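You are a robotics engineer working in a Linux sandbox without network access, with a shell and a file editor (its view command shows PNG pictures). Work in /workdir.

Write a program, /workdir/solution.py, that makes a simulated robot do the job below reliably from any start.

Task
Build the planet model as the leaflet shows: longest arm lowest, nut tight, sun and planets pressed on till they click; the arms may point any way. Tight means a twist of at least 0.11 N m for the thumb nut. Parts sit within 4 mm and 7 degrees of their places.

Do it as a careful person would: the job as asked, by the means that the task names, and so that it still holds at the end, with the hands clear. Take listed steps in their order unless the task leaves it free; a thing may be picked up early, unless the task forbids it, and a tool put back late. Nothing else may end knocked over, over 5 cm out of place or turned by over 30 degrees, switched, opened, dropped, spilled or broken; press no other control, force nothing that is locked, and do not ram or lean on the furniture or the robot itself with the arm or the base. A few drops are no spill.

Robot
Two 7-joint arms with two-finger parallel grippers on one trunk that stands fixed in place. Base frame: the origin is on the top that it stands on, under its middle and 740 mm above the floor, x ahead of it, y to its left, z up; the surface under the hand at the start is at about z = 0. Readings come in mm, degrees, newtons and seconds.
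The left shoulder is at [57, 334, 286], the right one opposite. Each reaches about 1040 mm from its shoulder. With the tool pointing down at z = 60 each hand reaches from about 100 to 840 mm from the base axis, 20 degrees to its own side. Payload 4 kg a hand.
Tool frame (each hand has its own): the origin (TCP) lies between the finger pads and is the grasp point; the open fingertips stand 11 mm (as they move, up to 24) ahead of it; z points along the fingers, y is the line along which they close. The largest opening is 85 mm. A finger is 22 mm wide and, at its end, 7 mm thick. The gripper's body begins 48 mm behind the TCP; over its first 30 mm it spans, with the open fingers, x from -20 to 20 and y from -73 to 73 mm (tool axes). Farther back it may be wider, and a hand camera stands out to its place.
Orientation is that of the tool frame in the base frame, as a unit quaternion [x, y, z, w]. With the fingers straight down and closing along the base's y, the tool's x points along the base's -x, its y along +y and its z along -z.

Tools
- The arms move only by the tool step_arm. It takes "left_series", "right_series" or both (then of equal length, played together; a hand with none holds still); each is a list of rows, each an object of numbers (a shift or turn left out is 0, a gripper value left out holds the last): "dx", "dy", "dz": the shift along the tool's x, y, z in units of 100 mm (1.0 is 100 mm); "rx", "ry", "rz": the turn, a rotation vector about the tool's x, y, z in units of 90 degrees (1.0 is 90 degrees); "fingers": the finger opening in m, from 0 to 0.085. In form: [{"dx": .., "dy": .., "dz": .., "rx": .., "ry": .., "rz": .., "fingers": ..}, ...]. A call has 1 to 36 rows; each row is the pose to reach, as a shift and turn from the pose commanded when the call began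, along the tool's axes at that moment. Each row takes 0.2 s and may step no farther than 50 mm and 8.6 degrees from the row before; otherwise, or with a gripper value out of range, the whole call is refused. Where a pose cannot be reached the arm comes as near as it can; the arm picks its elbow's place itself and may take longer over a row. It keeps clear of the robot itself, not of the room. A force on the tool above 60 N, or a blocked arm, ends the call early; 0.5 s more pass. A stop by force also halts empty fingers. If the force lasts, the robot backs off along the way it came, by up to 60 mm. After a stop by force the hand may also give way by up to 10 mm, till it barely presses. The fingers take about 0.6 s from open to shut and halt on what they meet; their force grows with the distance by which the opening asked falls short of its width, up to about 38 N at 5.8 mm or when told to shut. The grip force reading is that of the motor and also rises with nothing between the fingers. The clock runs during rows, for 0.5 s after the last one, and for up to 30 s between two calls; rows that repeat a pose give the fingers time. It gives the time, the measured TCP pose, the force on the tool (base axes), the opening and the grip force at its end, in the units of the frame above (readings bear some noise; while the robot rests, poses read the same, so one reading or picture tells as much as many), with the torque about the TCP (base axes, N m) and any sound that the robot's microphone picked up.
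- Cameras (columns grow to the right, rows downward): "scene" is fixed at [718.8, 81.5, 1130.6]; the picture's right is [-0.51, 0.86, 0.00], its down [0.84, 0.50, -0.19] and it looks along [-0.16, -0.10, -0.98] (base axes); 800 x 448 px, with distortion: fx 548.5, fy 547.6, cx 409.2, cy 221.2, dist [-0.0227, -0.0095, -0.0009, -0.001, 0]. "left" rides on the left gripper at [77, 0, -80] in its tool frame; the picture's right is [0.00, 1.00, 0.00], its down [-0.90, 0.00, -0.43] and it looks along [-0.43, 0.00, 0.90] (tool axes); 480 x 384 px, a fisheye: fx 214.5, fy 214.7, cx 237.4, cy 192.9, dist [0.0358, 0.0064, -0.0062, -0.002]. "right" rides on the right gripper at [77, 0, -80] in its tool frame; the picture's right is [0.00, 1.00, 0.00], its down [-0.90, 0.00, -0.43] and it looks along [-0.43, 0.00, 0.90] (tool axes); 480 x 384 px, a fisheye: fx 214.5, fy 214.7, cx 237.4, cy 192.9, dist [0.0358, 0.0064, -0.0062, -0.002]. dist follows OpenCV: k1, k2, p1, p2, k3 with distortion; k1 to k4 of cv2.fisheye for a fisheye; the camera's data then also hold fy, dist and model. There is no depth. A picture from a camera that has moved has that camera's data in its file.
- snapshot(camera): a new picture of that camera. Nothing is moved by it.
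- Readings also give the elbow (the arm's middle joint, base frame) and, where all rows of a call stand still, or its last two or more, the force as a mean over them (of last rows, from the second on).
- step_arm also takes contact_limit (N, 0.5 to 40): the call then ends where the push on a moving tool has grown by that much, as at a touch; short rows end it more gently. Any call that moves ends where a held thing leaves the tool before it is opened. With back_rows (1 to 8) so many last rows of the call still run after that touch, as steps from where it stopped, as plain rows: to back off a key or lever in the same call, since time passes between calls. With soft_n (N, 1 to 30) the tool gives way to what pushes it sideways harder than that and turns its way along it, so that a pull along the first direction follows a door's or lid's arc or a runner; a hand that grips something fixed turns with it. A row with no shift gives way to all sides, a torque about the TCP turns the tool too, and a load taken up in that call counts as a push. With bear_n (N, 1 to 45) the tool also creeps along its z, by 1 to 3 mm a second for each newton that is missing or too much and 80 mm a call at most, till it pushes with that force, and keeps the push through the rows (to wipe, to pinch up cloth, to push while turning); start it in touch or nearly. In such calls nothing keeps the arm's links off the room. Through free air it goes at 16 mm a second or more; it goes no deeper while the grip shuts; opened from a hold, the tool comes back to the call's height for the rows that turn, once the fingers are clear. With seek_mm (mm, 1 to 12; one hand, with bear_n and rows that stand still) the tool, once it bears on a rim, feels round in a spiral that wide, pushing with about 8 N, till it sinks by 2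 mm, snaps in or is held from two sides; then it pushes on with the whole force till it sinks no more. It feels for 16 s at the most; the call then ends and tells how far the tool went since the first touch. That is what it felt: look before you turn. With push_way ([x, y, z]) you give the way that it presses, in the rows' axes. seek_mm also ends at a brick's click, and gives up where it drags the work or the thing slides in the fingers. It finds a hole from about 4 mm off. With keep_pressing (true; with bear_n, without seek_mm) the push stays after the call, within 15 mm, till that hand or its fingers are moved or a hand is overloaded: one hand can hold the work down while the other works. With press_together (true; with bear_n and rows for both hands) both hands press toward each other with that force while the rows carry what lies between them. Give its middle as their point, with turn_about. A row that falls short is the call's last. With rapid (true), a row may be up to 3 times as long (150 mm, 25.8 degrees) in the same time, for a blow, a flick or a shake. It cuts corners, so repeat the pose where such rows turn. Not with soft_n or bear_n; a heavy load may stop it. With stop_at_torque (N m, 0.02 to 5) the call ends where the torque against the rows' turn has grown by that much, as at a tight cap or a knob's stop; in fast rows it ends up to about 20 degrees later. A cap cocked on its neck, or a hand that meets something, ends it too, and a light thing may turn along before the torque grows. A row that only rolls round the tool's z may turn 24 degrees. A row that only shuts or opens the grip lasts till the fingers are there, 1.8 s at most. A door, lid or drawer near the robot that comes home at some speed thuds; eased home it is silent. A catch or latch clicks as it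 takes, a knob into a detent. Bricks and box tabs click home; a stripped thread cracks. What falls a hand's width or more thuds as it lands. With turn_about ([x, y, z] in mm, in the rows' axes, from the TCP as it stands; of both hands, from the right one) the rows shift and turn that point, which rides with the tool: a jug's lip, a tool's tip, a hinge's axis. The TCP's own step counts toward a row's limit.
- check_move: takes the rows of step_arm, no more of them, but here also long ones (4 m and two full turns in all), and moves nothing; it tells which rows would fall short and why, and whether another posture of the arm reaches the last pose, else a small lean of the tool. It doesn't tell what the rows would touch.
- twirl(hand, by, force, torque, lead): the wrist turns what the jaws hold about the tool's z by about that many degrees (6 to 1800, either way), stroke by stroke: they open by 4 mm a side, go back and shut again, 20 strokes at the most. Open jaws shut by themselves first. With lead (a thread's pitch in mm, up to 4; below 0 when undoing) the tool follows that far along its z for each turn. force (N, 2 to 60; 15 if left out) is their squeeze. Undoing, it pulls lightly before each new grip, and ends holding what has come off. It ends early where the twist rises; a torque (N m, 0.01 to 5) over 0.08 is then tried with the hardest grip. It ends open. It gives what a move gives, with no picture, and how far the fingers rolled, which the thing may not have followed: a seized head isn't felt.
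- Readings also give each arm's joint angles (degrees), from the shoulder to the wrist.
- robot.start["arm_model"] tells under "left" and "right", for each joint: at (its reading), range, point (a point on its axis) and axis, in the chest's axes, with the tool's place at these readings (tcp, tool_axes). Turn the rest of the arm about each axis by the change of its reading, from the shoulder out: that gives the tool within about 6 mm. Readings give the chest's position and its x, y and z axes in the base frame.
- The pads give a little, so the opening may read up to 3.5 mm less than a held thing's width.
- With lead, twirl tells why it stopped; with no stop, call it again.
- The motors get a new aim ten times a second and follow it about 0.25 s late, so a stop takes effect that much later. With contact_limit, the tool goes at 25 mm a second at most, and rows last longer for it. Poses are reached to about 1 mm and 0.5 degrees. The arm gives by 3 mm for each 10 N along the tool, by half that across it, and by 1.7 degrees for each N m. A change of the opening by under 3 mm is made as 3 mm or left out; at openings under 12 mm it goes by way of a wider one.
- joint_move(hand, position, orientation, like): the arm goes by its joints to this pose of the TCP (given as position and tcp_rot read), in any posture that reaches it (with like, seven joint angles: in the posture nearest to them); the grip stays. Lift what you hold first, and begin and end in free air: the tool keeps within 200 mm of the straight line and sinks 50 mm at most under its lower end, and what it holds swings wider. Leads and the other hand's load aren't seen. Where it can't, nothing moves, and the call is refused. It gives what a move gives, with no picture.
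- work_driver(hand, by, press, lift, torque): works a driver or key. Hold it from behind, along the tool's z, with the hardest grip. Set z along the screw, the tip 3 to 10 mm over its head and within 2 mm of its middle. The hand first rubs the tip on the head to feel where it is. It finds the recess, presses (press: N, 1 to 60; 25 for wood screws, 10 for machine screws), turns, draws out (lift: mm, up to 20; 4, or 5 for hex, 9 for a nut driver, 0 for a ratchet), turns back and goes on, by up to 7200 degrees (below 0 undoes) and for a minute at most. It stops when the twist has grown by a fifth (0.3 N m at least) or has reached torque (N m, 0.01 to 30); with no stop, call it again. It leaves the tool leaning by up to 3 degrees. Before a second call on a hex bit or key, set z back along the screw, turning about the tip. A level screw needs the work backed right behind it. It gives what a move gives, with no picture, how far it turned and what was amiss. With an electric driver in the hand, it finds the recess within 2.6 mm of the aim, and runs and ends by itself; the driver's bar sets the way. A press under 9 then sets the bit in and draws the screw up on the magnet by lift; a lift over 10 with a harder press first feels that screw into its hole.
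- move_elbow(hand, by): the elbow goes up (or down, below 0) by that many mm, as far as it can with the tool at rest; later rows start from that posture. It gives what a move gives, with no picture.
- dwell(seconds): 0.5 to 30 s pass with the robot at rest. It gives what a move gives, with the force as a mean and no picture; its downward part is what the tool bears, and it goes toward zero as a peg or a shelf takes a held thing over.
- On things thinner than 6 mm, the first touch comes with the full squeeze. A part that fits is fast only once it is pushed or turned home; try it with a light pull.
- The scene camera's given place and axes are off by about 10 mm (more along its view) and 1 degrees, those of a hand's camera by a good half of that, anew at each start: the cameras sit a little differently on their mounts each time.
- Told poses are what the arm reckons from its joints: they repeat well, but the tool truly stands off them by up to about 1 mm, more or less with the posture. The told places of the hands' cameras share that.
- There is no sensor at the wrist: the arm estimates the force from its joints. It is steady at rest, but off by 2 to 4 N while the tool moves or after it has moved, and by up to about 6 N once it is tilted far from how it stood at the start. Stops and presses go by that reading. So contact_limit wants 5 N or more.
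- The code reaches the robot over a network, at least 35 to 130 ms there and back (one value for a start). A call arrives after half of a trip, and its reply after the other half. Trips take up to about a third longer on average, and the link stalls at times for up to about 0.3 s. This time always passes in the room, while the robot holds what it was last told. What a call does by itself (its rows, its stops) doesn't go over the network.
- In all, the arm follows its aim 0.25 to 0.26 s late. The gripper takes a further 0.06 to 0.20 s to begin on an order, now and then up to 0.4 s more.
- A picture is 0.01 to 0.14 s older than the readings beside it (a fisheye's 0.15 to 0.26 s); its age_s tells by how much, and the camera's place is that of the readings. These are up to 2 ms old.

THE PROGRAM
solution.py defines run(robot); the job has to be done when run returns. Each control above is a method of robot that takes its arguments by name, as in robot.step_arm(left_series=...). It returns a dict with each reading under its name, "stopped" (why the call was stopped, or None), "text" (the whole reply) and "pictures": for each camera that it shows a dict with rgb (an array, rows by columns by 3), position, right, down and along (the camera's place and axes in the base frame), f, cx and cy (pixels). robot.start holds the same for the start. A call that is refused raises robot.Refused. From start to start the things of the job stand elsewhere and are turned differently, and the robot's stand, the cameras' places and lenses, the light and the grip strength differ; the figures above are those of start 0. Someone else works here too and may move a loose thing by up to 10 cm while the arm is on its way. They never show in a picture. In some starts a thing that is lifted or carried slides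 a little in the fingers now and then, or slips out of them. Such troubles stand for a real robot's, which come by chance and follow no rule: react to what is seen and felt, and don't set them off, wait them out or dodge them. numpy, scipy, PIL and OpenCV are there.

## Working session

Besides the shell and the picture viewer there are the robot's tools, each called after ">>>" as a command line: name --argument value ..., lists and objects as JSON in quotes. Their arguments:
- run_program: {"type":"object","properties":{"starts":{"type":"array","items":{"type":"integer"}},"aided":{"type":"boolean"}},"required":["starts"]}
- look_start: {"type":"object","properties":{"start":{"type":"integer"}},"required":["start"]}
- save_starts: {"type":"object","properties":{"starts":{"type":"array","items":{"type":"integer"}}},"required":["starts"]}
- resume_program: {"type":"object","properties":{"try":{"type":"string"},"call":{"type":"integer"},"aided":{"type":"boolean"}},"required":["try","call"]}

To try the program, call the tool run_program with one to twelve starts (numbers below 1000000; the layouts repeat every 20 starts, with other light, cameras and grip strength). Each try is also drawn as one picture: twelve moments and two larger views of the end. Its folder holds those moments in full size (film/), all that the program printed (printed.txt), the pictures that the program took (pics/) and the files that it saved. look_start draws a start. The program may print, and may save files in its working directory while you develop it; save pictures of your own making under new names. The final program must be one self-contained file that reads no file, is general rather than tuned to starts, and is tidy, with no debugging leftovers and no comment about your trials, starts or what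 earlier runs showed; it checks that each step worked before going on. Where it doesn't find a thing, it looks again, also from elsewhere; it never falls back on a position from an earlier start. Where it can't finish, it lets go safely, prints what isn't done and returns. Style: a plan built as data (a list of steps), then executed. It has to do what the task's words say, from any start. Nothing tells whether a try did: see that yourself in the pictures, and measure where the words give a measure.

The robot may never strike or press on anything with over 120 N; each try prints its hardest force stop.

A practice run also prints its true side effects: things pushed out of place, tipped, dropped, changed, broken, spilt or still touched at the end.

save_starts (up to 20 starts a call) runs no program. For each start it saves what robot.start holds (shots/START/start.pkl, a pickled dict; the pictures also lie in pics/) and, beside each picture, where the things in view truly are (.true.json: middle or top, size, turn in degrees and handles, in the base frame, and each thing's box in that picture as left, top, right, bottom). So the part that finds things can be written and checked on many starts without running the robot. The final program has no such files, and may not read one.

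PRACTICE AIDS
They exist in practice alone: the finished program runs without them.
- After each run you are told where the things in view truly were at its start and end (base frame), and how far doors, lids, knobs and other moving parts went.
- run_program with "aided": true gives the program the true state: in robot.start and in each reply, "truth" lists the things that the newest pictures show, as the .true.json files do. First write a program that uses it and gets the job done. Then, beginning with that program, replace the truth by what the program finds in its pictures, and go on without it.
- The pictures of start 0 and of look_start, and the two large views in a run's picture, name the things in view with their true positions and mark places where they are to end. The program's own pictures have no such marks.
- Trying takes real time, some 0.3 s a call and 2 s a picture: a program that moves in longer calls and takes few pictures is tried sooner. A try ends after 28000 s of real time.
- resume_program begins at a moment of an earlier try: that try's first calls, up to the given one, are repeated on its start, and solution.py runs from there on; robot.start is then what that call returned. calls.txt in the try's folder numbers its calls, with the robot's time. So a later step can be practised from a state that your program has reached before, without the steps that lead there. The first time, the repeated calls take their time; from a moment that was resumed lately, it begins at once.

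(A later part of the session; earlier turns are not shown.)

```bash
cd /workdir/dev; sed -n 1,260p p9_build.py
```

```text
# ---------------------------------------------------------------- building the model

NUT_TORQUE = 0.3
PRESSES = (9, 13, 17, 21, 25, 29, 34, 39, 45)
PIN_SAG = 0.025  # mm that a pin gives way under the lightest press, for each mm from the post
TIPPING_MOMENT = 1400.0  # N mm about the dial's rim that the base bears unheld


class Builder(Handling):
    def mounted_arms(self):
        return [part for part in self.parts.values() if isinstance(part, Arm) and part.mounted]

    def measure_post(self, views):
        """Take the post's place from the dial's rings; if the base has been moved, find it anew."""
        if not views:
            raise Trouble("there is no room to look at the base")
        views = [view.without(np.concatenate([self.obstacles()] + [part.filling(view.tool @ part.grip) for part in self.held_by(view.hand)]))
                 for view in views]
        middle, quality = fit_dial(views, self.post)
        if quality < 0.4:
            rough = find_dial(views)
            middle, quality = fit_dial(views, self.post if rough is None else rough)
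        if quality < 0.4:
            raise Trouble("the dial's rings are not to be seen")
        shift, self.post = at_height(middle - self.post, 0), at_height(middle, 0)
        for part in self.parts.values():
            if part.mounted:
                part.pose = part.pose.shifted(shift)
        return norm(shift)

    def measure_arms(self):
        """Find which way each mounted arm points now."""
        views = [view for aside in (-60, 60) for view in self.look_at(self.post + UP * PIN_TOP, 220, aside=aside)]
        self.measure_post(views)
        for arm in self.mounted_arms():
            hub = at_height(self.post, arm.seat)
            bar = sum(arm.bar_scores(view.tones, hub + UP * 2.5) for view in views)
            angle = np.argmax(bar * (1.5 - np.abs(wrap(np.arange(360) - bearing(arm.pose.R[:, 0]))) / 180))
            self.point_arm(arm, angle)

    def riders(self, arm):
        """An arm, and its planet if that is on."""
        return [part for part in (arm, self.parts[arm.name.split()[0]]) if part.mounted]

    def overhang(self, arm):
        """Balls that fill a mounted arm beyond its hub, and its planet."""
        balls = np.concatenate([part.filling() for part in self.riders(arm)])
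        return balls[np.linalg.norm(balls[:, :2] - self.post[:2], axis=1) > HUB_RADIUS]

    def place_of(self, part, angle=0.0):
        """Where a part belongs on the model; an arm points at this angle."""
        if isinstance(part, Ball):
            return Pose(self.pin_of(part) + UP * part.rise)
        return Pose(at_height(self.post, part.seat), turn(UP * angle))

    def point_arm(self, arm, angle):
        for part in self.riders(arm):
            part.pose = self.place_of(part, angle)

    def swings(self, arm, grasp):
        """For each way round, the least turn (if any) that takes an arm out of a grasp's way, as the pushing finger's poses."""
        riders, now = self.riders(arm), bearing(arm.pose.R[:, 0])
        others, balls = self.obstacles(without=riders), self.overhang(arm)
        loose = np.concatenate([part.filling() for part in self.loose_parts() if part.pose])
        girth, height = (riders[-1].radius, riders[-1].pose.p[2] - 3) if len(riders) > 1 else (3.0, PIN_TOP - 11)

        def filling(angle):
            return np.column_stack([self.place_of(arm, angle).to_world(arm.pose.to_local(balls[:, :3])), balls[:, 3]])

        def finger(angle, sense, away, yaw):
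            frame = self.place_of(arm, angle)
            return Pose(at_height(frame.to_world([arm.reach, -sense * (girth + 7 + away), 0]), height + tip_reach(0)), tool_axes(angle + yaw))

        least = min(self.load_room(filling(now), loose) - 0.5, 1)
        for sense in (1, -1):
            angles = [now]
            while len(angles) < 40 and self.load_room(filling(angles[-1]), loose) > least:
                if len(angles) > 3 and self.leaves_room(filling(angles[-3]), grasp):
                    for hand, yaw in itertools.product(self.nearer_hands(arm.pose.to_world(arm.pin)), (0, 180)):
                        poses = [finger(now, sense, 9, yaw)] + [finger(angle, sense, 0, yaw) for angle in angles]
                        if (all(self.gripper_room(pose, 0, others) > 0 and self.arm_room(hand, pose) > 4 for pose in poses)
                                and self.can_stay(hand, poses[0].shifted(UP * 45), 0, 2)):
                            yield hand, poses, angles[-1]
                    break
                angles.append(angles[-1] + sense * 4)

    def leaves_room(self, balls, grasp):
        return min(self.gripper_room(backed(grasp.pose, by), grasp.width + OPENING, balls) for by in (8, 25, 45, 90)) > 2.5

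    def push_aside(self, arm, grasp):
        for hand, poses, angle in sorted(self.swings(arm, grasp), key=lambda swing: len(swing[1]))[:1]:
            self.travel(hand, poses[0].shifted(UP * 45), 0)
            if not hand.feel(poses[0], 7)["stopped"]:
                hand.play(poses[1:37], contact_limit=15)
                self.point_arm(arm, angle)
                hand.move(hand.pose.shifted(3 * unit(poses[-2].p - poses[-1].p)))
            hand.move(hand.pose.shifted(UP * 45))
            self.measure_arms()

    def make_room(self, part):
        """Push aside the mounted arms that keep the gripper from a part, the nearest ones first."""
        self.measure_arms()
        arms = sorted(self.mounted_arms(), key=lambda arm: np.linalg.norm(self.overhang(arm)[:, :2] - part.pose.p[:2], axis=1).min())
        for count in range(1, len(arms) + 1):
            grasp = self.choose_grasp(part, ignoring=[rider for arm in arms[:count] for rider in self.riders(arm)])
            if grasp:
                for arm in arms[:count]:
                    if not self.leaves_room(self.overhang(arm), grasp):
                        self.push_aside(arm, grasp)
                return

    def take_for(self, part, choose_goal):
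        """Take a part so that it can go to its place, turning it over on the mat if need be; returns its pose there."""
        for attempt in range(6):
            try:
                if not part.holder:
                    self.pick(part)
            except NoRoom:
                self.make_room(part)
                self.pick(part)
            if isinstance(part, Ball):
                self.inspect_socket(part)
            well_held = isinstance(part, Ball) or part.fit_in_hand(part.holder.look()) > 0.35 or attempt > 1
            goal = well_held and choose_goal(part)
            if goal:
                return goal
            self.set_down(part)
        raise Trouble(f"{part.name} could not be turned the right way up")

    def best_goal(self, part, goals, above):
        """Of (merit, pose) for a held part, the best pose at which the hand has room too; or None."""
        hand, obstacles, best, chosen = part.holder, self.obstacles(), -np.inf, None
        obstacles = obstacles[(obstacles[:, 2] < POST_TOP - 12) | (not isinstance(part, Arm))]
        for merit, goal in sorted(goals, key=lambda entry: -entry[0]):
            pose = goal @ part.grip.inverse()
            if merit > best and angle_between(pose.R[:, 2], -UP) < MOST_LEAN:
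                poses = [pose.shifted(UP * height) for height in np.linspace(0, above, 4)]
                room = min(self.gripper_room(each, part.width + 10, obstacles) for each in poses)
                slack = min(self.arm_room(hand, each) for each in poses[::3]) if room > 0 else 0
                merit -= 3 * max(0, 6 - room) + max(0, 25 - slack) / 2
                if slack > 4 and merit > best:
                    best, chosen = merit, goal
        return chosen

    def upright_goals(self, part, middle, camera_to=None):
        """A round part at this place, turned every way; the camera may be wanted on one side."""
        flip = POINTING_DOWN if isinstance(part, Ring) and part.grip.R[2, 2] > 0 else np.eye(3)
        goals = [Pose(middle, turn(UP * yaw) @ flip) for yaw in range(0, 360, 10)]
        wanted = self.outward(part.holder, middle) if camera_to is None else camera_to
        return [(-abs(wrap(yaw_of(goal.R @ part.grip.R.T) - wanted)) / 12, goal) for goal in goals]

    def arm_goal(self, arm):
        """The arm on the post, pointing where it is least in the way of what is still to be done."""
        loose = np.concatenate([part.filling() for part in self.loose_parts() if part.pose] + [[[0, 0, 0, 0]]])
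        pins = np.array([other.pose.to_world(other.pin) for other in self.mounted_arms()] + [np.zeros(3)])
        obstacles, goals = self.obstacles(), []
        for angle in range(0, 360, 4):
            goal = self.place_of(arm, angle)
            balls, pin = arm.filling(goal), goal.to_world(arm.pin)
            bar = balls[np.linalg.norm(balls[:, :2] - self.post[:2], axis=1) > HUB_RADIUS + 12]
            clear = [(np.linalg.norm(bar[:, None, :2] - loose[:, :2], axis=-1) - loose[:, 3]).min(),
                     self.room.wall_distance(bar[:, :3]).min() - 15, np.linalg.norm(pins - pin, axis=1).min() - 10]
            if self.load_room(bar, obstacles) > 1 and min(clear) > 5:
                worse, better = sorted(self.reach_over(hand, pin) for hand in self.hands)
                goals.append((min(*clear, 65) + sum(np.minimum(clear, 90)) / 10 + 4 * min(better, 15) + 8 * (worse > 8), goal))
        return self.best_goal(arm, goals, POST_TOP + 10 - arm.seat)

    def ring_goal(self, ring):
        return self.best_goal(ring, self.upright_goals(ring, at_height(self.post, NUT_SEAT + THREAD_LENGTH)), 25)

    def thread_on(self, part, goal):
        """Lower a held part over the post to this pose."""
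        hand = part.holder

        def at(height):
            return Pose(at_height(self.post, height), goal.R) @ part.grip.inverse()

        over = POST_TOP + part.half_height
        self.travel(hand, at(over + 10))
        for _ in range(3):
            view, before = hand.look(), hand.pose @ part.grip
            self.check_hold(hand)
            part.fit_in_hand(view)
            if self.measure_post([view]) < 4 and norm((hand.pose @ part.grip).p - before.p) < 4:
                break
            self.travel(hand, at(over + 10))
        hand.settle(at(over + 2))
        hand.feel(at(goal.p[2] - 2.5), 7)
        if (hand.pose @ part.grip).p[2] > over - 3:
            hand.bear_down(6, seek_mm=4)
        for _ in range(3):
            height = (hand.pose @ part.grip).p[2]
            if goal.p[2] + 4 < height < over - 2:
                hand.feel(hand.pose.shifted(UP * (goal.p[2] - 2.5 - height)), 9)
        self.check_hold(hand)
        height = (hand.pose @ part.grip).p[2]
        hand.ease_off()
        if height > (goal.p[2] + 6 if isinstance(part, Arm) else over - 6):
            hand.move(hand.pose.shifted(UP * (over + 10 - height)))
            self.set_down(part)
            raise Trouble(f"{part.name} caught on the post, {height - goal.p[2]:.0f} mm above its place")

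    def confirm(self, part, hand=None):
        """See that a part is at its place on the model, first from where this hand stands."""
        for attempt in range(0 if hand else 1, 4):
            if attempt == 2:
                self.measure_arms()
            views = self.look_at(part.pose.p, 190, aside=(60, -40, -110)[attempt - 1]) if attempt else [hand.look()]
            above = [other.filling() for other in self.parts.values() if other.mounted and other.pose.p[2] > part.pose.p[2] + 5]
            if views and part.shows_at([view.without(np.concatenate(above + [np.zeros((1, 4))])) for view in views], part.pose):
                return
        part.last_seen, part.pose, part.mounted, part.clicked = part.pose.p, None, False, False
        raise Trouble(f"{part.name} is not to be seen at its place")

    def is_on(self, part):
        """Whether a part is on the model already; one that was lost right over its place may have dropped there."""
        if not part.pose and not part.holder and part.last_seen is not None and norm((part.last_seen - self.pin_of(part))[:2]) < 80:
            part.pose, part.mounted = self.place_of(part), True
        if part.mounted:
            with reported():
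                self.measure_arms()
                self.confirm(part)
        return part.mounted

    def stack(self, part):
        """Put an arm or a ring on the post. The collar slides down the last of the way; the nut rests on the thread."""
        if not self.is_on(part):
            goal = self.take_for(part, self.arm_goal if isinstance(part, Arm) else self.ring_goal)
            hand = part.holder
            self.thread_on(part, goal)
            part.mounted = True
            self.let_go(part, self.place_of(part, bearing(goal.R[:, 0])), 10)
            self.confirm(part, hand)

    def tighten(self, nut):
        hand = self.nearer_hands(self.post)[0]
        gap = 2 * nut.radius + OPENING
        pose = Pose(nut.pose.p + UP * (tip_reach(2 * nut.radius) - 2), tool_axes(self.outward(hand, self.post)))
        self.travel(hand, backed(pose, 40), gap)
        self.measure_post([hand.look()])
        pose = Pose(at_height(self.post, pose.p[2]), pose.R)
        hand.move(backed(pose, 20))
        hand.feel(pose, 7)
        hand.settle(pose)
        for _ in range(12):
            reply = hand.call("twirl", hand=hand.side, by=720, force=20, torque=NUT_TORQUE, lead=THREAD_PITCH)
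            tight = "rose to the torque" in (reply["stopped"] or "")
            if tight and reply["fingers rolled"] < 45 or reply["stopped"] and not tight:
                break
        self.lift(hand)
        if not tight:
            raise Trouble(f"the nut did not come tight: {reply['stopped']}")
        nut.pose = Pose(at_height(self.post, NUT_SEAT))
        self.measure_arms()

    def ball_goal(self, ball):
        """A ball goes on only if it was taken standing on its socket; so that socket's direction is known exactly."""
        top = self.pin_of(ball)
        inward = bearing(self.post - top) if ball.name != "sun" else None
```

```bash
cd /workdir/dev; sed -n 261,480p p9_build.py; cat devhelp.py; cat off.py; cat lg.sh; cat sub.py
```

```text
        return ball.stood_upright and self.best_goal(ball, self.upright_goals(ball, top + UP * ball.rise, inward), 25)

    def measure_pin(self, ball, views):
        """The top of the pin under a held ball, or None where it is not seen near its last place."""
        arm, play = self.parts.get(f"{ball.name} arm"), 2.0
        if not arm:
            self.measure_post(views)
            return self.pin_of(ball)
        with contextlib.suppress(Trouble):
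            self.measure_post(views)
            play = 0.15 + 0.008 * arm.pin[2]
        top, others = self.pin_of(ball), self.obstacles(without=[arm])
        others = others[others[:, 2] > arm.seat + 12]
        views = [view.without(np.concatenate([others, ball.filling(view.tool @ ball.grip)])) for view in views]
        seen, quality = fit_pose(views, arm.pin_outline, Pose(top, arm.pose.R), (play, 3, 0.3, 0.5, 0.5, 1), (8, 5, 3, 1.5), arm.pose.R)
        return seen.p if quality > 0.4 and norm(seen.p - top) < 7 else None

    def aim_ball(self, ball, goal):
        """Hold a ball over its pin and measure both; returns the pin's top."""
        hand = ball.holder
        over = (goal @ ball.grip.inverse()).shifted(UP * (ball.pin_depth + 16))
        beside = [over.shifted(at_height(over.R @ [-40, side * 55, 0], height)) for height in (0, 20, 40) for side in (1, -1)]
        views = []
        for pose in [pose for pose in beside if self.can_stay(hand, pose)]:
            if len(views) < 2 and self.way_to(hand, pose):
                self.travel(hand, pose)
                views.append(hand.look())
        self.travel(hand, over)
        views.append(hand.look())
        self.check_hold(hand)
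        ball.fit_in_hand(views[-1])
        top = self.measure_pin(ball, views)
        if top is None:
            self.measure_arms()
            raise Trouble(f"the pin for {ball.name} is not where it was")
        return top

    def press_till_click(self, ball, hand, least, most):
        """Press harder and harder, as long as the hand sinks no more than the bending of the model explains."""
        start = hand.pose.p[2]
        for force in sorted(set(np.clip(PRESSES, least, most).tolist())):
            if "snap" not in hand.sounds and hand.pose.p[2] > start - 4 - 0.5 * force:
                hand.bear_down(force, soft_n=3)
        hand.ease_off()
        ball.clicked = "snap" in hand.sounds

    def bearable(self, ball):
        """The push on a ball's pin that does not yet tip the base."""
        return TIPPING_MOMENT / max(norm((self.pin_of(ball) - self.post)[:2]) - DIAL_RADIUS, 1.0)

    def find_pin(self, ball, home, sag):
        """Lower a held ball from just above its pin, feeling round if need be; tells whether the pin went into the socket."""
        hand = ball.holder

        def left_to_go():
            return 0.0 if "snap" in hand.sounds else hand.pose.p[2] + sag - home.p[2]

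        if not hand.feel(home.shifted(-UP * (7 + sag)), 6, 1.5)["stopped"]:
            return False
        if "snap" not in hand.sounds:
            hand.bear_down(PRESSES[0], soft_n=3)
        if left_to_go() > 0.43 * ball.pin_depth:
            hand.bear_down(PRESSES[0], seek_mm=3)
        return -6 < left_to_go() < 0.6 * ball.pin_depth and norm((hand.pose.p - home.p)[:2]) < 8

    def seat(self, ball):
        """Set a ball's socket on its pin, and press as hard as the grip and the base allow."""
        goal = self.take_for(ball, self.ball_goal)
        hand, sag = ball.holder, PIN_SAG * norm((goal.p - self.post)[:2])
        seated = Pose(self.aim_ball(ball, goal) + UP * ball.rise, goal.R)
        home = seated @ ball.grip.inverse()
        hand.settle(home.shifted(UP * (ball.pin_depth + 2)), 0.35)
        hand.sounds, ball.stood_upright = "", False
        on_pin = self.find_pin(ball, home, sag)
        if on_pin:
            self.press_till_click(ball, hand, PRESSES[1], min(self.bearable(ball), 39 if ball.name == "sun" else 25))
        hand.ease_off()
        self.check_hold(hand)
        if "snap" not in hand.sounds:
            on_pin = on_pin and hand.pose.p[2] > home.p[2] - sag - 6
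            hand.feel(Pose(at_height(hand.pose.p, home.p[2] + 1), home.R), 20, 1.5)
            if not on_pin:
                hand.move(hand.pose.shifted(UP * (ball.pin_depth + 16)))
                self.set_down(ball)
                self.measure_arms()
                raise Trouble(f"{ball.name} did not find its pin")
        ball.mounted, ball.clicked = True, "snap" in hand.sounds
        self.let_go(ball, Pose(at_height((hand.pose @ ball.grip).p, seated.p[2])), 10)
        self.confirm(ball, hand)

    def pressing_pose(self, hand, ball):
        """Where the shut fingers touch the top of a mounted ball, or None."""
        top, others = ball.pose.p + UP * (ball.body + tip_reach(0)), self.obstacles(without=[ball])
        poses = (Pose(top, tool_axes(self.outward(hand, top) + yaw)) for yaw in (0, 45, -45, 90, -90, 135, -135))
        return next((pose for pose in poses if self.gripper_room(pose.shifted(-UP * 6), 0, others) > 0
                     and min(self.arm_room(hand, pose.shifted(UP * by)) for by in (-8, 45)) > 4), None)

    def choose_hold(self, ball):
        """A hand and a pose that hold the post while the other hand has room to press a ball."""
        obstacles, away = self.obstacles(), bearing(self.post - ball.pose.p)
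        beside = obstacles[np.linalg.norm(obstacles[:, :2] - self.post[:2], axis=1) > 1]
        for swing, lean, hand in itertools.product((0, 30, -30, 60, -60, 90, -90), (-20, 20, -30, 30), self.nearer_hands(self.post - ball.pose.p)):
            axes = tool_axes(away + swing + 180 * (lean > 0), lean)
            pose = backed(Pose(at_height(self.post, NUT_SEAT + 8.5 + 11 * abs(axes[2, 0])), axes), tip_reach(8))
            if self.gripper_room(pose, 8, beside) > 0 and all(self.can_stay(hand, backed(pose, by), 8 + OPENING, 0) for by in (0, 20, 45)):
                with self.parked_at(hand, pose):
                    if self.pressing_pose(self.other(hand), ball):
                        return hand, pose
        raise Trouble("there is no room to hold the base")

    @contextlib.contextmanager
    def holding_post(self, hand, pose):
        planned = self.post
        self.measure_post(self.look_at(self.post + UP * PIN_TOP, 200, [hand], yaw_of(pose.R)))
        pose = pose.shifted(self.post - planned)
        self.travel(hand, backed(pose, 20), 8 + OPENING)
        hand.feel(pose, 7)
        hand.settle(pose)
        try:
            hand.fingers(0)
            with self.parked_at(hand, hand.pose):
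                yield
        finally:
            hand.fingers(8 + OPENING)
            hand.move(backed(pose, 45))

    def push(self, ball, hand):
        touching = self.pressing_pose(hand, ball)
        if not touching:
            raise Trouble(f"there is no room to press {ball.name}")
        self.travel(hand, touching.shifted(UP * 20), 0)
        hand.settle(touching.shifted(UP * 4))
        hand.sounds = ""
        if hand.feel(touching.shifted(-UP * 12), 6, 1.5)["stopped"]:
            self.press_till_click(ball, hand, 13, 45)
        self.lift(hand)

    def press_home(self, ball):
        """Push a ball that sits loosely on its pin with the shut fingers; far out, the other hand holds the model."""
        if self.bearable(ball) > max(PRESSES):
            self.push(ball, min(self.hands, key=lambda hand: (not self.pressing_pose(hand, ball), norm(hand.pose.p - ball.pose.p))))
        else:
            holder, pose = self.choose_hold(ball)
            with self.holding_post(holder, pose):
                self.push(ball, self.other(holder))
                self.park(self.other(holder))

    def press_on(self, ball):
        if not self.is_on(ball):
            self.seat(ball)
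        if not ball.clicked:
            self.press_home(ball)
            self.confirm(ball)
        if not ball.clicked:
            raise Trouble(f"{ball.name} did not click")

    def recover(self):
        """After trouble: notice what has been lost, and take the hands up out of the way."""
        for hand in self.hands:
            with reported():
                hand.call("dwell", seconds=1.0)
                hand.ease_off()
                self.check_hold(hand)
            with reported():
                if self.room and hand.pose.p[2] < CARRY_HEIGHT - 20:
                    self.lift(hand, min(CARRY_HEIGHT - hand.pose.p[2], 110))
                hand.straighten()

    def clear_hands(self):
        """Put down whatever is still held, and take both hands away from the model."""
        for hand in self.parked:
            with reported():
                for part in self.held_by(hand):
                    self.set_down(part)
        for hand in self.parked:
            with reported():
                self.park(hand)


@contextlib.contextmanager
def reported():
    try:
        yield
    except Trouble as trouble:
        print(f"  {trouble}")


# ---------------------------------------------------------------- the plan

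PLANETS = ("Mercury", "Venus", "Earth", "Mars", "Jupiter", "Saturn", "Uranus", "Neptune")
PLAN = ([("find the base and the parts", Builder.take_stock, ())]
        + [(f"put the {name} arm on the post", Builder.stack, (f"{name} arm",)) for name in reversed(PLANETS)]
        + [("put the collar on the post", Builder.stack, ("collar",)),
           ("put the nut on the post", Builder.stack, ("nut",)),
           ("tighten the nut", Builder.tighten, ("nut",))]
        + [(f"press {name} on", Builder.press_on, (name,)) for name in PLANETS]
        + [("press the sun on", Builder.press_on, ("sun",))])
TRIES = 8


def carry_out(builder, action, names):
    for attempt in range(TRIES):
        with reported():
            action(builder, *(builder.parts[name] for name in names))
            return True
        builder.recover()
        if attempt % 2:
            builder.clear_hands()
    return False


def run(robot):
    builder, steps = Builder(robot), list(PLAN)
    while steps and carry_out(builder, *steps[0][1:]):
        print("done:", steps.pop(0)[0])
    builder.clear_hands()
    for words, _, _ in steps:
        print("NOT done:", words)

import pickle, time, os, sys, traceback, json
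np.set_printoptions(suppress=True,linewidth=250,precision=2)
def say(r):
    return [l[:100] for l in r['text'].split('\n') if not l.startswith(('left_','right_','chest','t:','truth')) and 'joints allow' not in l]
def st(H,r=None):
    return f"p={H.pose.p} F={H.read('ft_force')} gap={H.gap} {say(r) if r else ''}"
CAP=3300
LOG=open('log.txt','w',buffering=1);DEV={'n':0,'t':0,'tag':'','calls':0,'keys':set(),'truth':{}}
def log(*a): print(f"{DEV['t']:.0f}",*a,file=LOG)
_call=Hand.call
def call(self,control,**k):
    DEV['calls']+=1
    if DEV['t']-DEV.get('t0',0)>CAP: raise TimeoutError('cap')
    r=_call(self,control,**k);DEV['t']=r.get('t',DEV['t']);DEV['reply']=r
    if set(r)-DEV['keys']: log('    keys',{k:str(r[k])[:60] for k in set(r)-DEV['keys'] if DEV['calls']>1});DEV['keys']|=set(r)
    for t in r.get('truth') or []:
        n=t['name']
        if 'arm' in n: n={236:'Neptune',212:'Uranus',181:'Saturn',147:'Jupiter',123:'Mars',104:'Earth',85:'Venus',67:'Mercury'}.get(round(t['size'][0]),'?')+' arm'
        elif 'ball' in n: n=n.split()[1].capitalize()
        elif 'collar' in n: n='collar'
        DEV['truth'][n]=t
    if control not in('snapshot','dwell'):
        log('      #%d'%DEV['calls'],self.side[0],control[:5],{a[:7]:(len(b) if isinstance(b,list) else b) for a,b in k.items() if a!='hand'},st(self,r),self.read('joint angles').round().astype(int),'dr%.0f'%self.elbow_drift(),DEV.get('b') and DEV['b'].room and 'wall%.0f'%DEV['b'].room.wall_distance(self.read('elbow')))
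    if ('bear_n' in k or k.get('contact_limit')==6) and r.get('truth') and DEV.get('part'):
        T=DEV['truth'];n=DEV['part']
        log('       truth',*[(m[-8:],T[m]['centre'],T[m]['tilt'],T[m]['yaw']) for m in ('planet model base',n,n+' arm') if m in T])
    return r
Hand.call=call
_init=View.__init__
def init(self,hand,picture):
    _init(self,hand,picture);self.n=DEV['n'];DEV['n']+=1
    pic=dict(picture);pic.update(rgb=cv2.imencode('.png',np.asarray(picture['rgb']))[1],side=hand.side,tcp=hand.pose.p,quat=hand.read('tcp_rot'),gap=hand.gap,truth=DEV.get('reply',{}).get('truth'),mount=hand.mount_error,offset=hand.offset,mat=hand.mat_tone,tag=DEV['tag'])
    b=DEV.get('b')
    if b: pic['parts']={n:(p.pose and (p.pose.p,p.pose.R),p.holder and p.holder.side,p.grip and (p.grip.p,p.grip.R),p.mounted) for n,p in b.parts.items()};pic['post']=b.post
    pickle.dump(pic,open(f'v{self.n:03d}.pkl','wb'));log('     view',self.n)
View.__init__=init
def brief(x):
    if isinstance(x,Pose): return f"<{x.p.round(1)} tilt{angle_between(x.R[:,2],UP):.0f}@{bearing(x.R[:,2]):.0f} x@{bearing(x.R[:,0]):.0f}>"
    if isinstance(x,Part): return x.name
    if isinstance(x,Hand): return x.side
    if isinstance(x,View): return 'v%d'%x.n
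    if isinstance(x,(list,tuple)): return '['+' '.join(map(brief,x[:5]))+']'
    if isinstance(x,(float,np.floating)): return '%.2f'%x
    if callable(x): return ''
    return str(x)
def tru(p):
    t=DEV['truth'].get(p.name)
    if not t: return ''
    c=np.array(t['centre'])
    if isinstance(p,Arm): c=c-(t['size'][0]/2-25)*heading(t['yaw'])-UP*(t['size'][2]/2-4.5)
    return f"true{c.round(1)} tilt{t['tilt']} yaw{t['yaw']}"
def traced(cls,name,after=None,tag=False):
    f=getattr(cls,name)
    def g(self,*a,**k):
        t0=time.process_time()
        if tag: DEV['tag']=name+' '+' '.join(brief(x) for x in a[:1]);log(' >',DEV['tag'])
        r=f(self,*a,**k)
        log('  =',name,brief(self) if isinstance(self,Part) else '',*[brief(x) for x in a[:2] if not isinstance(x,(Plan,np.ndarray))],'->',brief(r),after(self,*a) if after else '',f'({time.process_time()-t0:.1f}s)')
        return r
    setattr(cls,name,g)
traced(Handling,'locate',lambda s,p:brief(p.pose)+tru(p),True)
traced(Handling,'choose_grasp');traced(Handling,'search_for',None,True)
traced(Handling,'pick',lambda s,p:brief(p.grip)+str(p.width),True)
traced(Handling,'inspect_socket',lambda s,p:brief(p.grip),True);traced(Handling,'set_down',lambda s,p:brief(p.pose),True)
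traced(Part,'fit_in_hand',lambda s,v:brief(s.grip));traced(Ball,'find_socket')
traced(Builder,'measure_post',lambda s,v:brief(s.post));traced(Builder,'measure_arms',lambda s:[round(bearing(a.pose.R[:,0])) for a in s.mounted_arms()],True)
traced(Builder,'best_goal');traced(Builder,'thread_on',None,True);traced(Builder,'confirm',lambda s,p,*h:tru(p),True);traced(Builder,'press_home',None,True);traced(Builder,'choose_hold');traced(Builder,'measure_pin');traced(Builder,'make_room',None,True);traced(Builder,'is_on')
traced(Builder,'aim_ball',None,True)
for cls in (Part,Ring,Arm): traced(cls,'shows_at')
_fit_pose=fit_pose
def fit_pose(*a,**k):
    r=_fit_pose(*a,**k)
    if sys._getframe(1).f_code.co_name in('shows_at','measure_pin'): log('      quality %.2f'%r[1],brief(r[0]))
    return r
_search=Part.search
def search(self,plan):
    notes=[];f=self.fit
    def fit(v,p):
        r=f(v,p);notes.append('%.2f'%r[1]);return r
    c=self.candidates
    def cand(plan):
        r=c(plan);notes.append('scores '+' '.join('%.2f'%x[0] for x in r[:3])+' q');return r
    self.fit,self.candidates=fit,cand
    try: r=_search(self,plan)
    finally: del self.fit,self.candidates
    log('   search',self.name,*notes,brief(r));return r
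Part.search=search
def save_state(b,name):
    robot=b.robot;b.robot=None
    for h in b.hands: h.robot=None
    class P(pickle.Pickler):
        def persistent_id(s,o): return o.__name__ if isinstance(o,type) and globals().get(o.__name__) is o and o.__module__==__name__ else None
    with open(name,'wb') as f: P(f).dump(b)
    b.robot=robot
    for h in b.hands: h.robot=robot
def load_state(robot,name):
    class U(pickle.Unpickler):
        def persistent_load(s,n): return globals()[n]
    b=U(open(name,'rb')).load();b.robot=robot;fresh=model_parts()
    for h in b.hands: h.offset=getattr(h,'offset',np.zeros(3));h.robot=robot;h.aim=getattr(h,'aim',h.pose);h.sounds=''
    for n,p in b.parts.items():
        p.clicked=getattr(p,'clicked',p.mounted)
        for k,v in vars(fresh[n]).items():
            if k not in('pose','last_seen','holder','grip','width','taken','stood_upright','mounted','clicked','not_at','poor_grips'): setattr(p,k,v)
    if not hasattr(b,'parked'):
        b.parked={}
        for h in b.hands: h.links.limits[4:6]=(-120,120),(6,117);h.links.hand_length=309.5
        b.choose_parking()
    return b
_carry=carry_out
def carry_out(b,action,names):
    DEV['b']=b;DEV['part']=names and names[0];k=[i for i,s in enumerate(PLAN) if s[1].__name__==action.__name__ and s[2]==names][0]-1
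    save_state(b,f'state{k}.pkl');log('STEP',k,PLAN[k+1][0],'after call',DEV['calls']+DEV.get('c0',0))
    return _carry(b,action,names)
_print=print
def print(*a,**k):
    if 'file' not in k: log('PRINT',*a);a=(f"{DEV['t']:.0f}",)+a
    if 'file' in k or a[1]!='done:': _print(*a,**k)
_run=run
def run(robot):
    try:
        if robot.start.get('t',0)>5: resume(robot)
        else: _run(robot)
    except TimeoutError: print('CAPPED')
    except BaseException:
        log(traceback.format_exc());raise
    print('end',DEV['calls'],'calls',DEV['n'],'views')
def resume(robot):
    DEV['t0']=robot.start['t']
    d,k,last=json.load(open('/workdir/dev/resume.json'));b=load_state(robot,f'/workdir/runs/{d}/state{k}.pkl')
    for words,action,names in PLAN[k+1:last+2]:
        if not carry_out(b,action,names): print('not done',words);break
# offline harness
import pickle,json,glob,sys,os,time
import numpy as np;sys.path.insert(0,"/workdir/dev")
for f in sorted(glob.glob('/workdir/dev/p[0-9]*_*.py')): exec(compile(open(f).read(),f,'exec'))
from mont import mont
MAT=np.array([4.55,-0.07,0.02])
class FH:
    def __init__(s,side): s.side=side;s.mount_error=np.zeros(6);s.mat_tone=MAT;s.tool_from_camera=None;s.offset=np.zeros(3);s.aim=Pose([0,0,0])
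def mkview(h,pic,p,q,gap):
    h.offset=np.array(pic.get("offset",np.zeros(3)));h.pose=Pose(p-h.offset,Rotation.from_quat(q).as_matrix());h.gap=gap;return View(h,pic)
def startviews(s):
    S=pickle.load(open(f'/workdir/shots/{s}/start.pkl','rb'))
    return [mkview(FH(x),S['pictures'][x],S[x+'_position'],S[x+'_tcp_rot'],85) for x in('left','right')],json.load(open(f'/workdir/shots/{s}/pics/000_scene.true.json'))['things']
def untone(t):
    t=np.nan_to_num(t+MAT,nan=0);g=t[...,0]-(t[...,1]+t[...,2])/3
    return np.clip(np.exp(np.stack([g+t[...,2],g,g+t[...,1]],-1))-6,0,255).astype(np.uint8)
def roompic(room,views,step=2.5):
    grid=plan_grid(room.bench,(-500,-750),(350,750),step,4);im=untone(plan_picture(views,grid)).copy()
    px=lambda P:tuple(((room.bench.to_local(P)[[1,0]]+[750,500])/step).round().astype(int).tolist())
    B=room.bench.to_world
    cv2.rectangle(im,px(B(-room.board)),px(B(room.board)),(0,255,0));cv2.rectangle(im,px(B([*room.table[0],0])),px(B([*room.table[1],0])),(255,0,0))
    cv2.line(im,px(room.leaflet.to_world([0,-215,0])),px(room.leaflet.to_world([0,215,0])),(0,0,255))
    return im,px
def load(f):
    p=pickle.load(open(f,'rb'))
    if isinstance(p,dict) and 'rgb' in p and np.ndim(p['rgb'])<3: p['rgb']=cv2.imdecode(p['rgb'],1)
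    return p
def state(d,k):
    class U(pickle.Unpickler):
        def persistent_load(s,n): return globals()[n]
    b=U(open(glob.glob(f'/workdir/runs/{d}/state{k}.pkl')[0],'rb')).load()
    for h in b.hands: h.offset=getattr(h,'offset',np.zeros(3))
    return b
def V(d,n):
    f=glob.glob(f'/workdir/runs/{d}/v{n:03d}.pkl')[0];v=oneview(f);v.n=n;p=load(f);v.post=p.get('post');v.parts=model_parts()
    for k,(pose,holder,grip,mounted) in p.get('parts',{}).items():
        q=v.parts[k];q.pose=pose and Pose(*pose);q.holder=holder;q.grip=grip and Pose(*grip);q.mounted=mounted
    return v
view=V
def runviews(d,tags=None,final=True):
    d=glob.glob(f'/workdir/runs/{d}')[0];H={x:FH(x) for x in('left','right')};V=[]
    for f in sorted(glob.glob(d+'/v*.pkl')):
        p=load(f);h=H[p['side']];h.mount_error=p['mount'];h.mat_tone=p['mat']
        if tags and not any(p['tag'].startswith(t) for t in tags): continue
        v=mkview(h,p,p['tcp'],p['quat'],p['gap']);v.tag=p['tag'];v.truth=p['truth'];v.n=int(f[-7:-4]);v.gap=p['gap'];V.append(v)
    return V,H
def oneview(f,mount=None,side='left'):
    p=load(f);h=FH(p.get('side',side));h.mount_error=np.array(p['mount'] if mount is None else mount);h.mat_tone=p.get('mat',MAT)
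    v=mkview(h,p,p['tcp'],p['quat'],p['gap']);v.tag=p.get('tag');v.truth=p['truth'];v.gap=p['gap'];return v
def zoom(v,c,w,size=480,pts=(),gain=1.0):
    c=v.project(np.array(c,float)) if len(c)==3 else np.array(c,float);k=size/w
    M=np.array([[k,0,size/2-k*c[0]],[0,k,size/2-k*c[1]]]);im=cv2.warpAffine(np.clip(v.rgb[...,::-1]*float(gain),0,255).astype(np.uint8),M,(size,size),flags=cv2.INTER_CUBIC)
    for j,P in enumerate(pts):
        for u in v.project(np.asarray(P,float).reshape(-1,3)): cv2.circle(im,tuple(((u-c)*k+size/2).round().astype(int).tolist()),1,[(0,255,0),(0,0,255),(255,0,255),(255,255,0)][j%4],-1)
    return im
XR=np.array([2.54,-5.43,-13.13,0.25,0.28,-0.1]);XL=np.array([-1.46,4.22,9.54,0.73,-0.41,-0.86])
def rundir(s): return os.path.basename(sorted(glob.glob(f'/workdir/runs/02[012]_start{s}'))[0])
def truths(V):
    T={}
    for v in V:
        for t in v.truth or []:
            n=t['name']
            if 'arm' in n: n='arm%d'%round(t['size'][0]) if 'size' in t else n
            T[n]=t
    return T
np.set_printoptions(suppress=True,linewidth=200)
def layout(s):
    C=load('/workdir/dev/cals.pkl');V,H=runviews(rundir(s))
    for x in H: H[x].mount_error=C[s,x][0]
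    post=(C[s,'left'][1]+C[s,'right'][1])/2;f=f'/tmp/room{s}.pkl'
    room=Room.__new__(Room);vars(room).update(load(f)[0])
    return V,room,post,truths(V)
ARMLEN={236:'Neptune',212:'Uranus',181:'Saturn',147:'Jupiter',123:'Mars',104:'Earth',85:'Venus',67:'Mercury'}
def truepos(T):
    out={}
    for k,t in T.items():
        c=np.array(t['centre'])
        if k.startswith('arm'):
            L=int(k[3:]);p=c-(L/2-25)*heading(t['yaw']);p[2]=c[2]-t['size'][2]/2;out[ARMLEN[L]+' arm']=(p,t['yaw'],t['tilt'])
        elif 'ball' in k: out[k.split()[1].capitalize()]=(c,t['yaw'],t['tilt'])
        elif 'collar' in k: out['collar']=(c,t['yaw'],t['tilt'])
        else: out[k]=(c,t['yaw'],t['tilt'])
    return out

def dialballs(post):
    g=[(x,y,DIAL_TOP-6,8) for x in range(-80,81,8) for y in range(-80,81,8) if x*x+y*y<80**2]+[(0,0,z,5) for z in range(28,141,4)]
    return np.array(g,float)+[*post,0]

def at_view(d,k,n):
    """builder of step k with the part states of view n"""
    b=state(d,k);p=load(glob.glob(f'/workdir/runs/{d}/v{n:03d}.pkl')[0]);H={h.side:h for h in b.hands}
    for name,(pose,holder,grip,mounted) in p['parts'].items():
        q=b.parts[name];q.pose=pose and Pose(*pose);q.holder=H.get(holder);q.grip=grip and Pose(*grip);q.mounted=mounted
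    h=H[p['side']];h.offset=np.array(p.get('offset',np.zeros(3)));h.readings[h.side+'_position']=p['tcp']-h.offset;h.readings[h.side+'_tcp_rot']=p['quat'];h.readings[h.side+'_finger_gap']=p['gap'];h.aim=h.pose;b.post=p['post']
    return b
def why(b,hand,pose):
    q=hand.links.solve(pose)
    if q is None: return 'noIK'
    L=hand.links.middle_line(q)
    return 'q%s slack%.0f wall%.0f low%.0f other%.0f'%(q.round(),hand.links.slack(q)-3,b.room.wall_distance(L[:-4]).min()-75,L[:-4,2].min()-90,np.linalg.norm(L[:,None]-b.resting[b.other(hand)][1],axis=-1).min()-180)
#!/bin/bash
# lg.sh run from to [full]
f=$(ls -d /workdir/runs/$1/ | head -1)log.txt
awk -v a=${2:-0} -v b=${3:-99999} '$1+0>=a && $1+0<=b' $f | sed -e 's/\[\[.*\]\]//' -e "s/{'[lr][a-z_]*': /{/" -e 's/  */ /g' | if [ -z "$4" ]; then grep -v " #\| view "; else cat; fi | cut -c1-${W:-220}
def sub(f,*pairs):
    f='/workdir/dev/'+f;s=open(f).read()
    for a,b in pairs:
        assert s.count(a)==1,(f,a,s.count(a))
        s=s.replace(a,b)
    open(f,'w').write(s)
def between(f,a,b,new):
    f='/workdir/dev/'+f;s=open(f).read();assert s.count(a)==1,(f,a,s.count(a));i=s.index(a);j=s.index(b,i+1) if b else len(s)
    open(f,'w').write(s[:i]+new+s[j:])
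```

```bash
cd /workdir/dev; cat ../runs/035_start123/printed.txt; grep -n "STEP" ../runs/035_start123/log.txt | head -30; cat ../runs/035_start129/printed.txt;  grep -n "STEP" ../runs/035_start129/log.txt | sed -n 11,15p
```

```text
1394   Mercury could not be turned the right way up
2357 end 1504 calls 210 views
1:0 STEP -1 find the base and the parts after call 0
95:126 STEP 0 put the Neptune arm on the post after call 90
183:251 STEP 1 put the Uranus arm on the post after call 155
227:298 STEP 2 put the Saturn arm on the post after call 186
272:339 STEP 3 put the Jupiter arm on the post after call 217
319:382 STEP 4 put the Mars arm on the post after call 250
362:418 STEP 5 put the Earth arm on the post after call 279
409:465 STEP 6 put the Venus arm on the post after call 313
480:540 STEP 7 put the Mercury arm on the post after call 371
530:587 STEP 8 put the collar on the post after call 407
576:629 STEP 9 put the nut on the post after call 438
628:677 STEP 10 tighten the nut after call 473
657:896 STEP 11 press Mercury on after call 498
1185:1488 STEP 12 press Venus on after call 895
1263:1575 STEP 13 press Earth on after call 956
1353:1678 STEP 14 press Mars on after call 1029
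1429:1762 STEP 15 press Jupiter on after call 1088
1508:1849 STEP 16 press Saturn on after call 1150
1641:2015 STEP 17 press Uranus on after call 1260
1728:2112 STEP 18 press Neptune on after call 1330
1856:2260 STEP 19 press the sun on after call 1436
522   the fingers shut to 55 mm instead of holding Venus arm
1434   Mercury could not be turned the right way up
2621 end 1732 calls 226 views
603:642 STEP 9 put the nut on the post after call 460
656:693 STEP 10 tighten the nut after call 497
677:893 STEP 11 press Mercury on after call 514
1220:1514 STEP 12 press Venus on after call 929
1308:1610 STEP 13 press Earth on after call 1000
```

```bash
cd /workdir/dev; cat ../runs/035_start128/printed.txt; ./lg.sh 035_start128 2690 2810 f | cut -c1-260 | head -60
```

```text
329   the right hand did not get there: stopped in row 7 (right hand): the held thing left the tool; the commanded pose is now the measured one
332   Jupiter arm slipped out of the fingers
440   the left hand did not get there: stopped in row 2 (left hand): the held thing left the tool; the commanded pose is now the measured one
442   Earth arm slipped out of the fingers
469   the left hand did not get there: stopped in row 2 (left hand): the held thing left the tool; the commanded pose is now the measured one
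471   Earth arm slipped out of the fingers
471   the left hand did not get there: stopped in row 1 (left hand): the held thing left the tool; the commanded pose is now the measured one
1538   the left hand did not get there: stopped in row 3 (left hand): the held thing left the tool; the commanded pose is now the measured one
1540   Mars slipped out of the fingers
2726   the left hand did not get there: out of reach
2727   joint_move was refused: it found no way there; nothing moved
2769   the left hand did not get there: out of reach
2770   joint_move was refused: it found no way there; nothing moved
2797   the left hand did not get there: out of reach
2991 end 2076 calls 274 views
2691 #1865 l step_ {6} p=[377.8 139.8 130.8] F=[-2.2 0.9 -1.6] gap=20.9 [] [ 13 34 13 111 136 -66 -135] dr39 wall282
2692 #1866 l move_ {'by': 200} p=[378.5 139.7 130.7] F=[-2. 1.1 -0.6] gap=20.9 ['left hand out of reach, approached as far as the arm can: row 1'] [ 13 35 13 111 136 -66 -135] dr39 wall281
2694 #1867 l step_ {7} p=[420.2 71.6 223.2] F=[-4.2 1.1 -1. ] gap=20.9 [] [ -2 37 -1 108 119 -76 -94] dr3 wall263
2695 #1868 l step_ {5} p=[477.2 61.4 308.5] F=[-4.1 1.5 -2.2] gap=20.9 [] [-11 39 -10 106 106 -83 -61] dr29 wall219
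2696 view 252
2696 = fit_in_hand Neptune v252 -> 0.78 <[-0.7 -0. 15. ] tilt180@15 x@30> (0.0s)
2699 #1871 r step_ {8} p=[ 387.3 -328.7 342.97] F=[-2.5 -3.4 0. ] gap=85.3 [] [-12 15 14 92 -27 97 44] dr20 wall292
2701 #1872 r step_ {9} p=[ 408.4 -167.6 305.97] F=[-3.6 -3.7 1. ] gap=85.3 [] [-14 31 1 103 -52 94 87] dr4 wall265
2704 #1873 r step_ {11} p=[449.5 -49.5 249.37] F=[-2.7 -3.6 1.7] gap=85.3 [] [-12 51 -11 117 -83 82 141] dr44 wall248
2705 #1874 r step_ {3} p=[449.1 59.5 249.87] F=[-4.4 -4.3 1.6] gap=85.3 [] [ -1 52 -17 116 -97 74 143] dr69 wall268
2706 view 253
2707 #1877 r step_ {3} p=[449.9 -50.1 249.87] F=[-2.9 -2.3 1.3] gap=85.3 [] [-13 51 -12 117 -83 82 142] dr48 wall243
2707 = find_socket Neptune [v253] -> [-0.1 -0.98 -0.17] (0.0s)
2707 = inspect_socket Neptune -> None <[-0.7 -0. 15. ] tilt180@15 x@30> (0.6s)
2707 = best_goal Neptune -> <[ 333.2 -161.6 120. ] tilt0@0 x@10> (0.0s)
2707 > aim_ball Neptune
2709 #1878 r move_ {'by': 200} p=[449.8 -49.8 249.57] F=[-3. -2.3 1.1] gap=85.3 ['right hand out of reach, approached as far as the arm can: row 1'] [-13 51 -12 117 -83 82 142] dr48 wall243
2711 #1879 r step_ {10} p=[ 410.4 -153.9 304.17] F=[-3.1 -1.6 0.7] gap=85.3 [] [-15 32 -1 104 -55 93 91] dr4 wall258
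2714 #1880 r step_ {10} p=[ 387.8 -328.7 343.37] F=[-2.9 -0.3 -2.1] gap=85.3 [] [-12 15 15 92 -27 98 45] dr22 wall293
2716 #1881 r step_ {7} p=[ 346.5 -470.9 423.97] F=[-1.3 -0.2 -1.2] gap=85.3 [] [-9 2 21 83 -4 98 6] dr7 wall313
2717 #1882 r step_ {1} p=[ 337.3 -490.2 439.87] F=[-1.5 0.1 -1.2] gap=85.3 [] [-9 0 21 82 0 98 1] dr2 wall314
2718 #1883 l step_ {4} p=[430.5 12.1 278.7] F=[-2.8 1.1 -0.9] gap=20.9 [] [ 0 40 -7 98 116 -84 -94] dr22 wall256
2720 #1884 l step_ {5} p=[384.6 -27.8 240.4] F=[-2.3 -0.1 -2.1] gap=20.9 [] [ 16 42 -1 88 128 -86 -132] dr4 wall250
2723 #1885 l step_ {7} p=[356.3 -76.4 201.2] F=[-1.5 0.3 -1.2] gap=20.9 [] [ 51 47 33 75 129 -96 -175] dr92 wall222
2724 #1886 l move_ {'by': 200} p=[356.2 -76.4 201.1] F=[-1.4 0.3 -1.2] gap=20.9 ['left hand out of reach, approached as far as the arm can: row 1'] [ 51 47 33 75 129 -96 -175] dr92 wall222
2725 #1887 l step_ {3} p=[353.9 -91.2 194.2] F=[ 0.4 0.3 -1.7] gap=20.9 ['left hand out of reach, approached as far as the arm can: row 2 (row 2: joint 6, 7 at its end (1 is '] [ 70 62 77 73 106 -117 -175] dr226 wall137
2726 #1888 l step_ {2} p=[354.1 -90.8 193.8] F=[ 0.3 0.3 -1.8] gap=20.9 ['left hand out of reach, approached as far as the arm can: row 1 (row 1: joint 6, 7 at its end (1 is '] [ 70 62 77 73 107 -117 -175] dr226 wall137
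2726 PRINT the left hand did not get there: out of reach
2727 PRINT joint_move was refused: it found no way there; nothing moved
2729 = is_on Neptune -> False (0.0s)
2729 > inspect_socket Neptune
2730 #1892 l move_ {'by': 200} p=[354.1 -90.8 193.9] F=[ 0.5 0.4 -1.7] gap=20.9 ['left hand out of reach, approached as far as the arm can: row 1'] [ 70 62 77 73 107 -117 -175] dr226 wall137
2731 #1893 l step_ {3} p=[358.4 -65.8 204.6] F=[-1.2 0.8 -2.2] gap=20.9 [] [ 61 55 61 79 112 -111 -157] dr184 wall175
2734 #1894 l move_ {'by': 200} p=[358.4 -66.2 204.5] F=[-0.4 0.6 -2.5] gap=20.9 ['left hand out of reach, approached as far as the arm can: row 1'] [ 41 44 17 78 135 -90 -172] dr48 wall240
2735 #1895 l step_ {6} p=[385.6 -27.5 242.7] F=[-2.3 0. -2.4] gap=20.9 [] [ 22 41 8 89 124 -90 -128] dr24 wall251
2738 #1896 l step_ {7} p=[454.1 33.7 294.8] F=[-3.4 0.2 -2.9] gap=20.9 [] [ 2 39 2 102 107 -88 -76] dr8 wall263
2739 #1897 l step_ {2} p=[477.3 58.7 308.3] F=[-2.8 -0.3 -1.5] gap=20.9 [] [ -3 38 2 107 102 -88 -60] dr5 wall255
2740 view 254
2740 = fit_in_hand Neptune v254 -> 0.79 <[-0.7 -0. 15. ] tilt180@15 x@30> (0.0s)
2742 #1900 r step_ {8} p=[ 387.6 -328.3 342.77] F=[-2.2 -2.1 0. ] gap=85.3 [] [-12 15 14 92 -26 97 44] dr20 wall293
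2745 #1901 r step_ {8} p=[ 405. -182.5 308.27] F=[-3.9 -4.1 0.4] gap=85.3 [] [-13 29 3 102 -50 95 83] dr8 wall269
2748 #1902 r step_ {12} p=[450. -49.9 249.77] F=[-3.2 -3.7 1.2] gap=85.3 [] [-12 51 -11 117 -83 83 142] dr44 wall247
2749 #1903 r step_ {3} p=[449.2 60.4 250.17] F=[-2.5 -4.4 1.7] gap=85.3 [] [ 0 52 -17 116 -97 75 143] dr68 wall269
2750 view 255
2751 #1906 r step_ {3} p=[449.6 -50.2 250.37] F=[-3.6 -2.1 0.7] gap=85.3 [] [-13 51 -11 117 -83 83 142] dr46 wall245
2751 = find_socket Neptune [v255] -> [-0.08 -0.98 -0.18] (0.0s)
2751 = inspect_socket Neptune -> None <[-0.7 -0. 15. ] tilt180@15 x@30> (0.5s)
2751 = best_goal Neptune -> <[ 333.2 -161.6 120. ] tilt0@0 x@10> (0.0s)
2751 > aim_ball Neptune
2753 #1907 r move_ {'by': 200} p=[449.7 -50. 250.17] F=[-3.2 -1.9 0.9] gap=85.3 ['right hand out of reach, approached as far as the arm can: row 1'] [-12 51 -11 117 -83 83 141] dr46 wall245
2755 #1908 r step_ {10} p=[ 410.5 -154.4 303.47] F=[-1.9 -1.7 1.4] gap=85.3 [] [-15 32 -1 105 -55 93 91] dr3 wall260
2758 #1909 r step_ {10} p=[ 386.9 -328.3 343.47] F=[-1.8 -0.6 -0.5] gap=85.3 [] [-12 15 14 92 -27 97 44] dr20 wall293
2760 #1910 r step_ {7} p=[ 346.9 -471.2 423.47] F=[-1.7 1.5 -1.2] gap=85.3 [] [-11 2 20 83 -4 98 6] dr7 wall313
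2761 #1911 r step_ {1} p=[ 337.1 -490.2 440.07] F=[-2.4 1.1 -0.8] gap=85.3 [] [-10 1 20 82 0 98 1] dr3 wall315
2762 #1912 l step_ {5} p=[418.9 -0.6 269. ] F=[-2.7 1.1 -1.4] gap=20.9 [] [ 10 40 3 96 116 -88 -101] dr10 wall256
2764 #1913 l step_ {6} p=[370.7 -45.7 224.6] F=[-2. 0.9 -1.6] gap=20.9 [] [ 29 43 10 83 129 -90 -148] dr30 wall245
2766 #1914 l step_ {5} p=[355.3 -83.2 198.5] F=[-1.6 0.7 -2.1] gap=20.9 [] [ 59 50 47 74 123 -102 -176] dr133 wall200
2767 #1915 l move_ {'by': 200} p=[355.4 -82.9 198.5] F=[-1.4 1.1 -2.1] gap=20.9 ['left hand out of reach, approached as far as the arm can: row 1'] [ 59 50 47 74 123 -102 -176] dr133 wall201
2768 #1916 l step_ {3} p=[353.6 -92.5 193.7] F=[-0.5 0. -0.9] gap=20.9 ['left hand out of reach, approached as far as the arm can: row 2 (row 2: joint 6, 7 at its end (1 is '] [ 70 62 77 72 106 -117 -176] dr226 wall136
2769 #1917 l step_ {3} p=[353.8 -92.2 193.6] F=[-0.7 -0.1 -1. ] gap=20.9 ['left hand out of reach, approached as far as the arm can: row 1 (row 1: joint 6, 7 at its end (1 is '] [ 70 62 77 72 106 -117 -176] dr226 wall136
```

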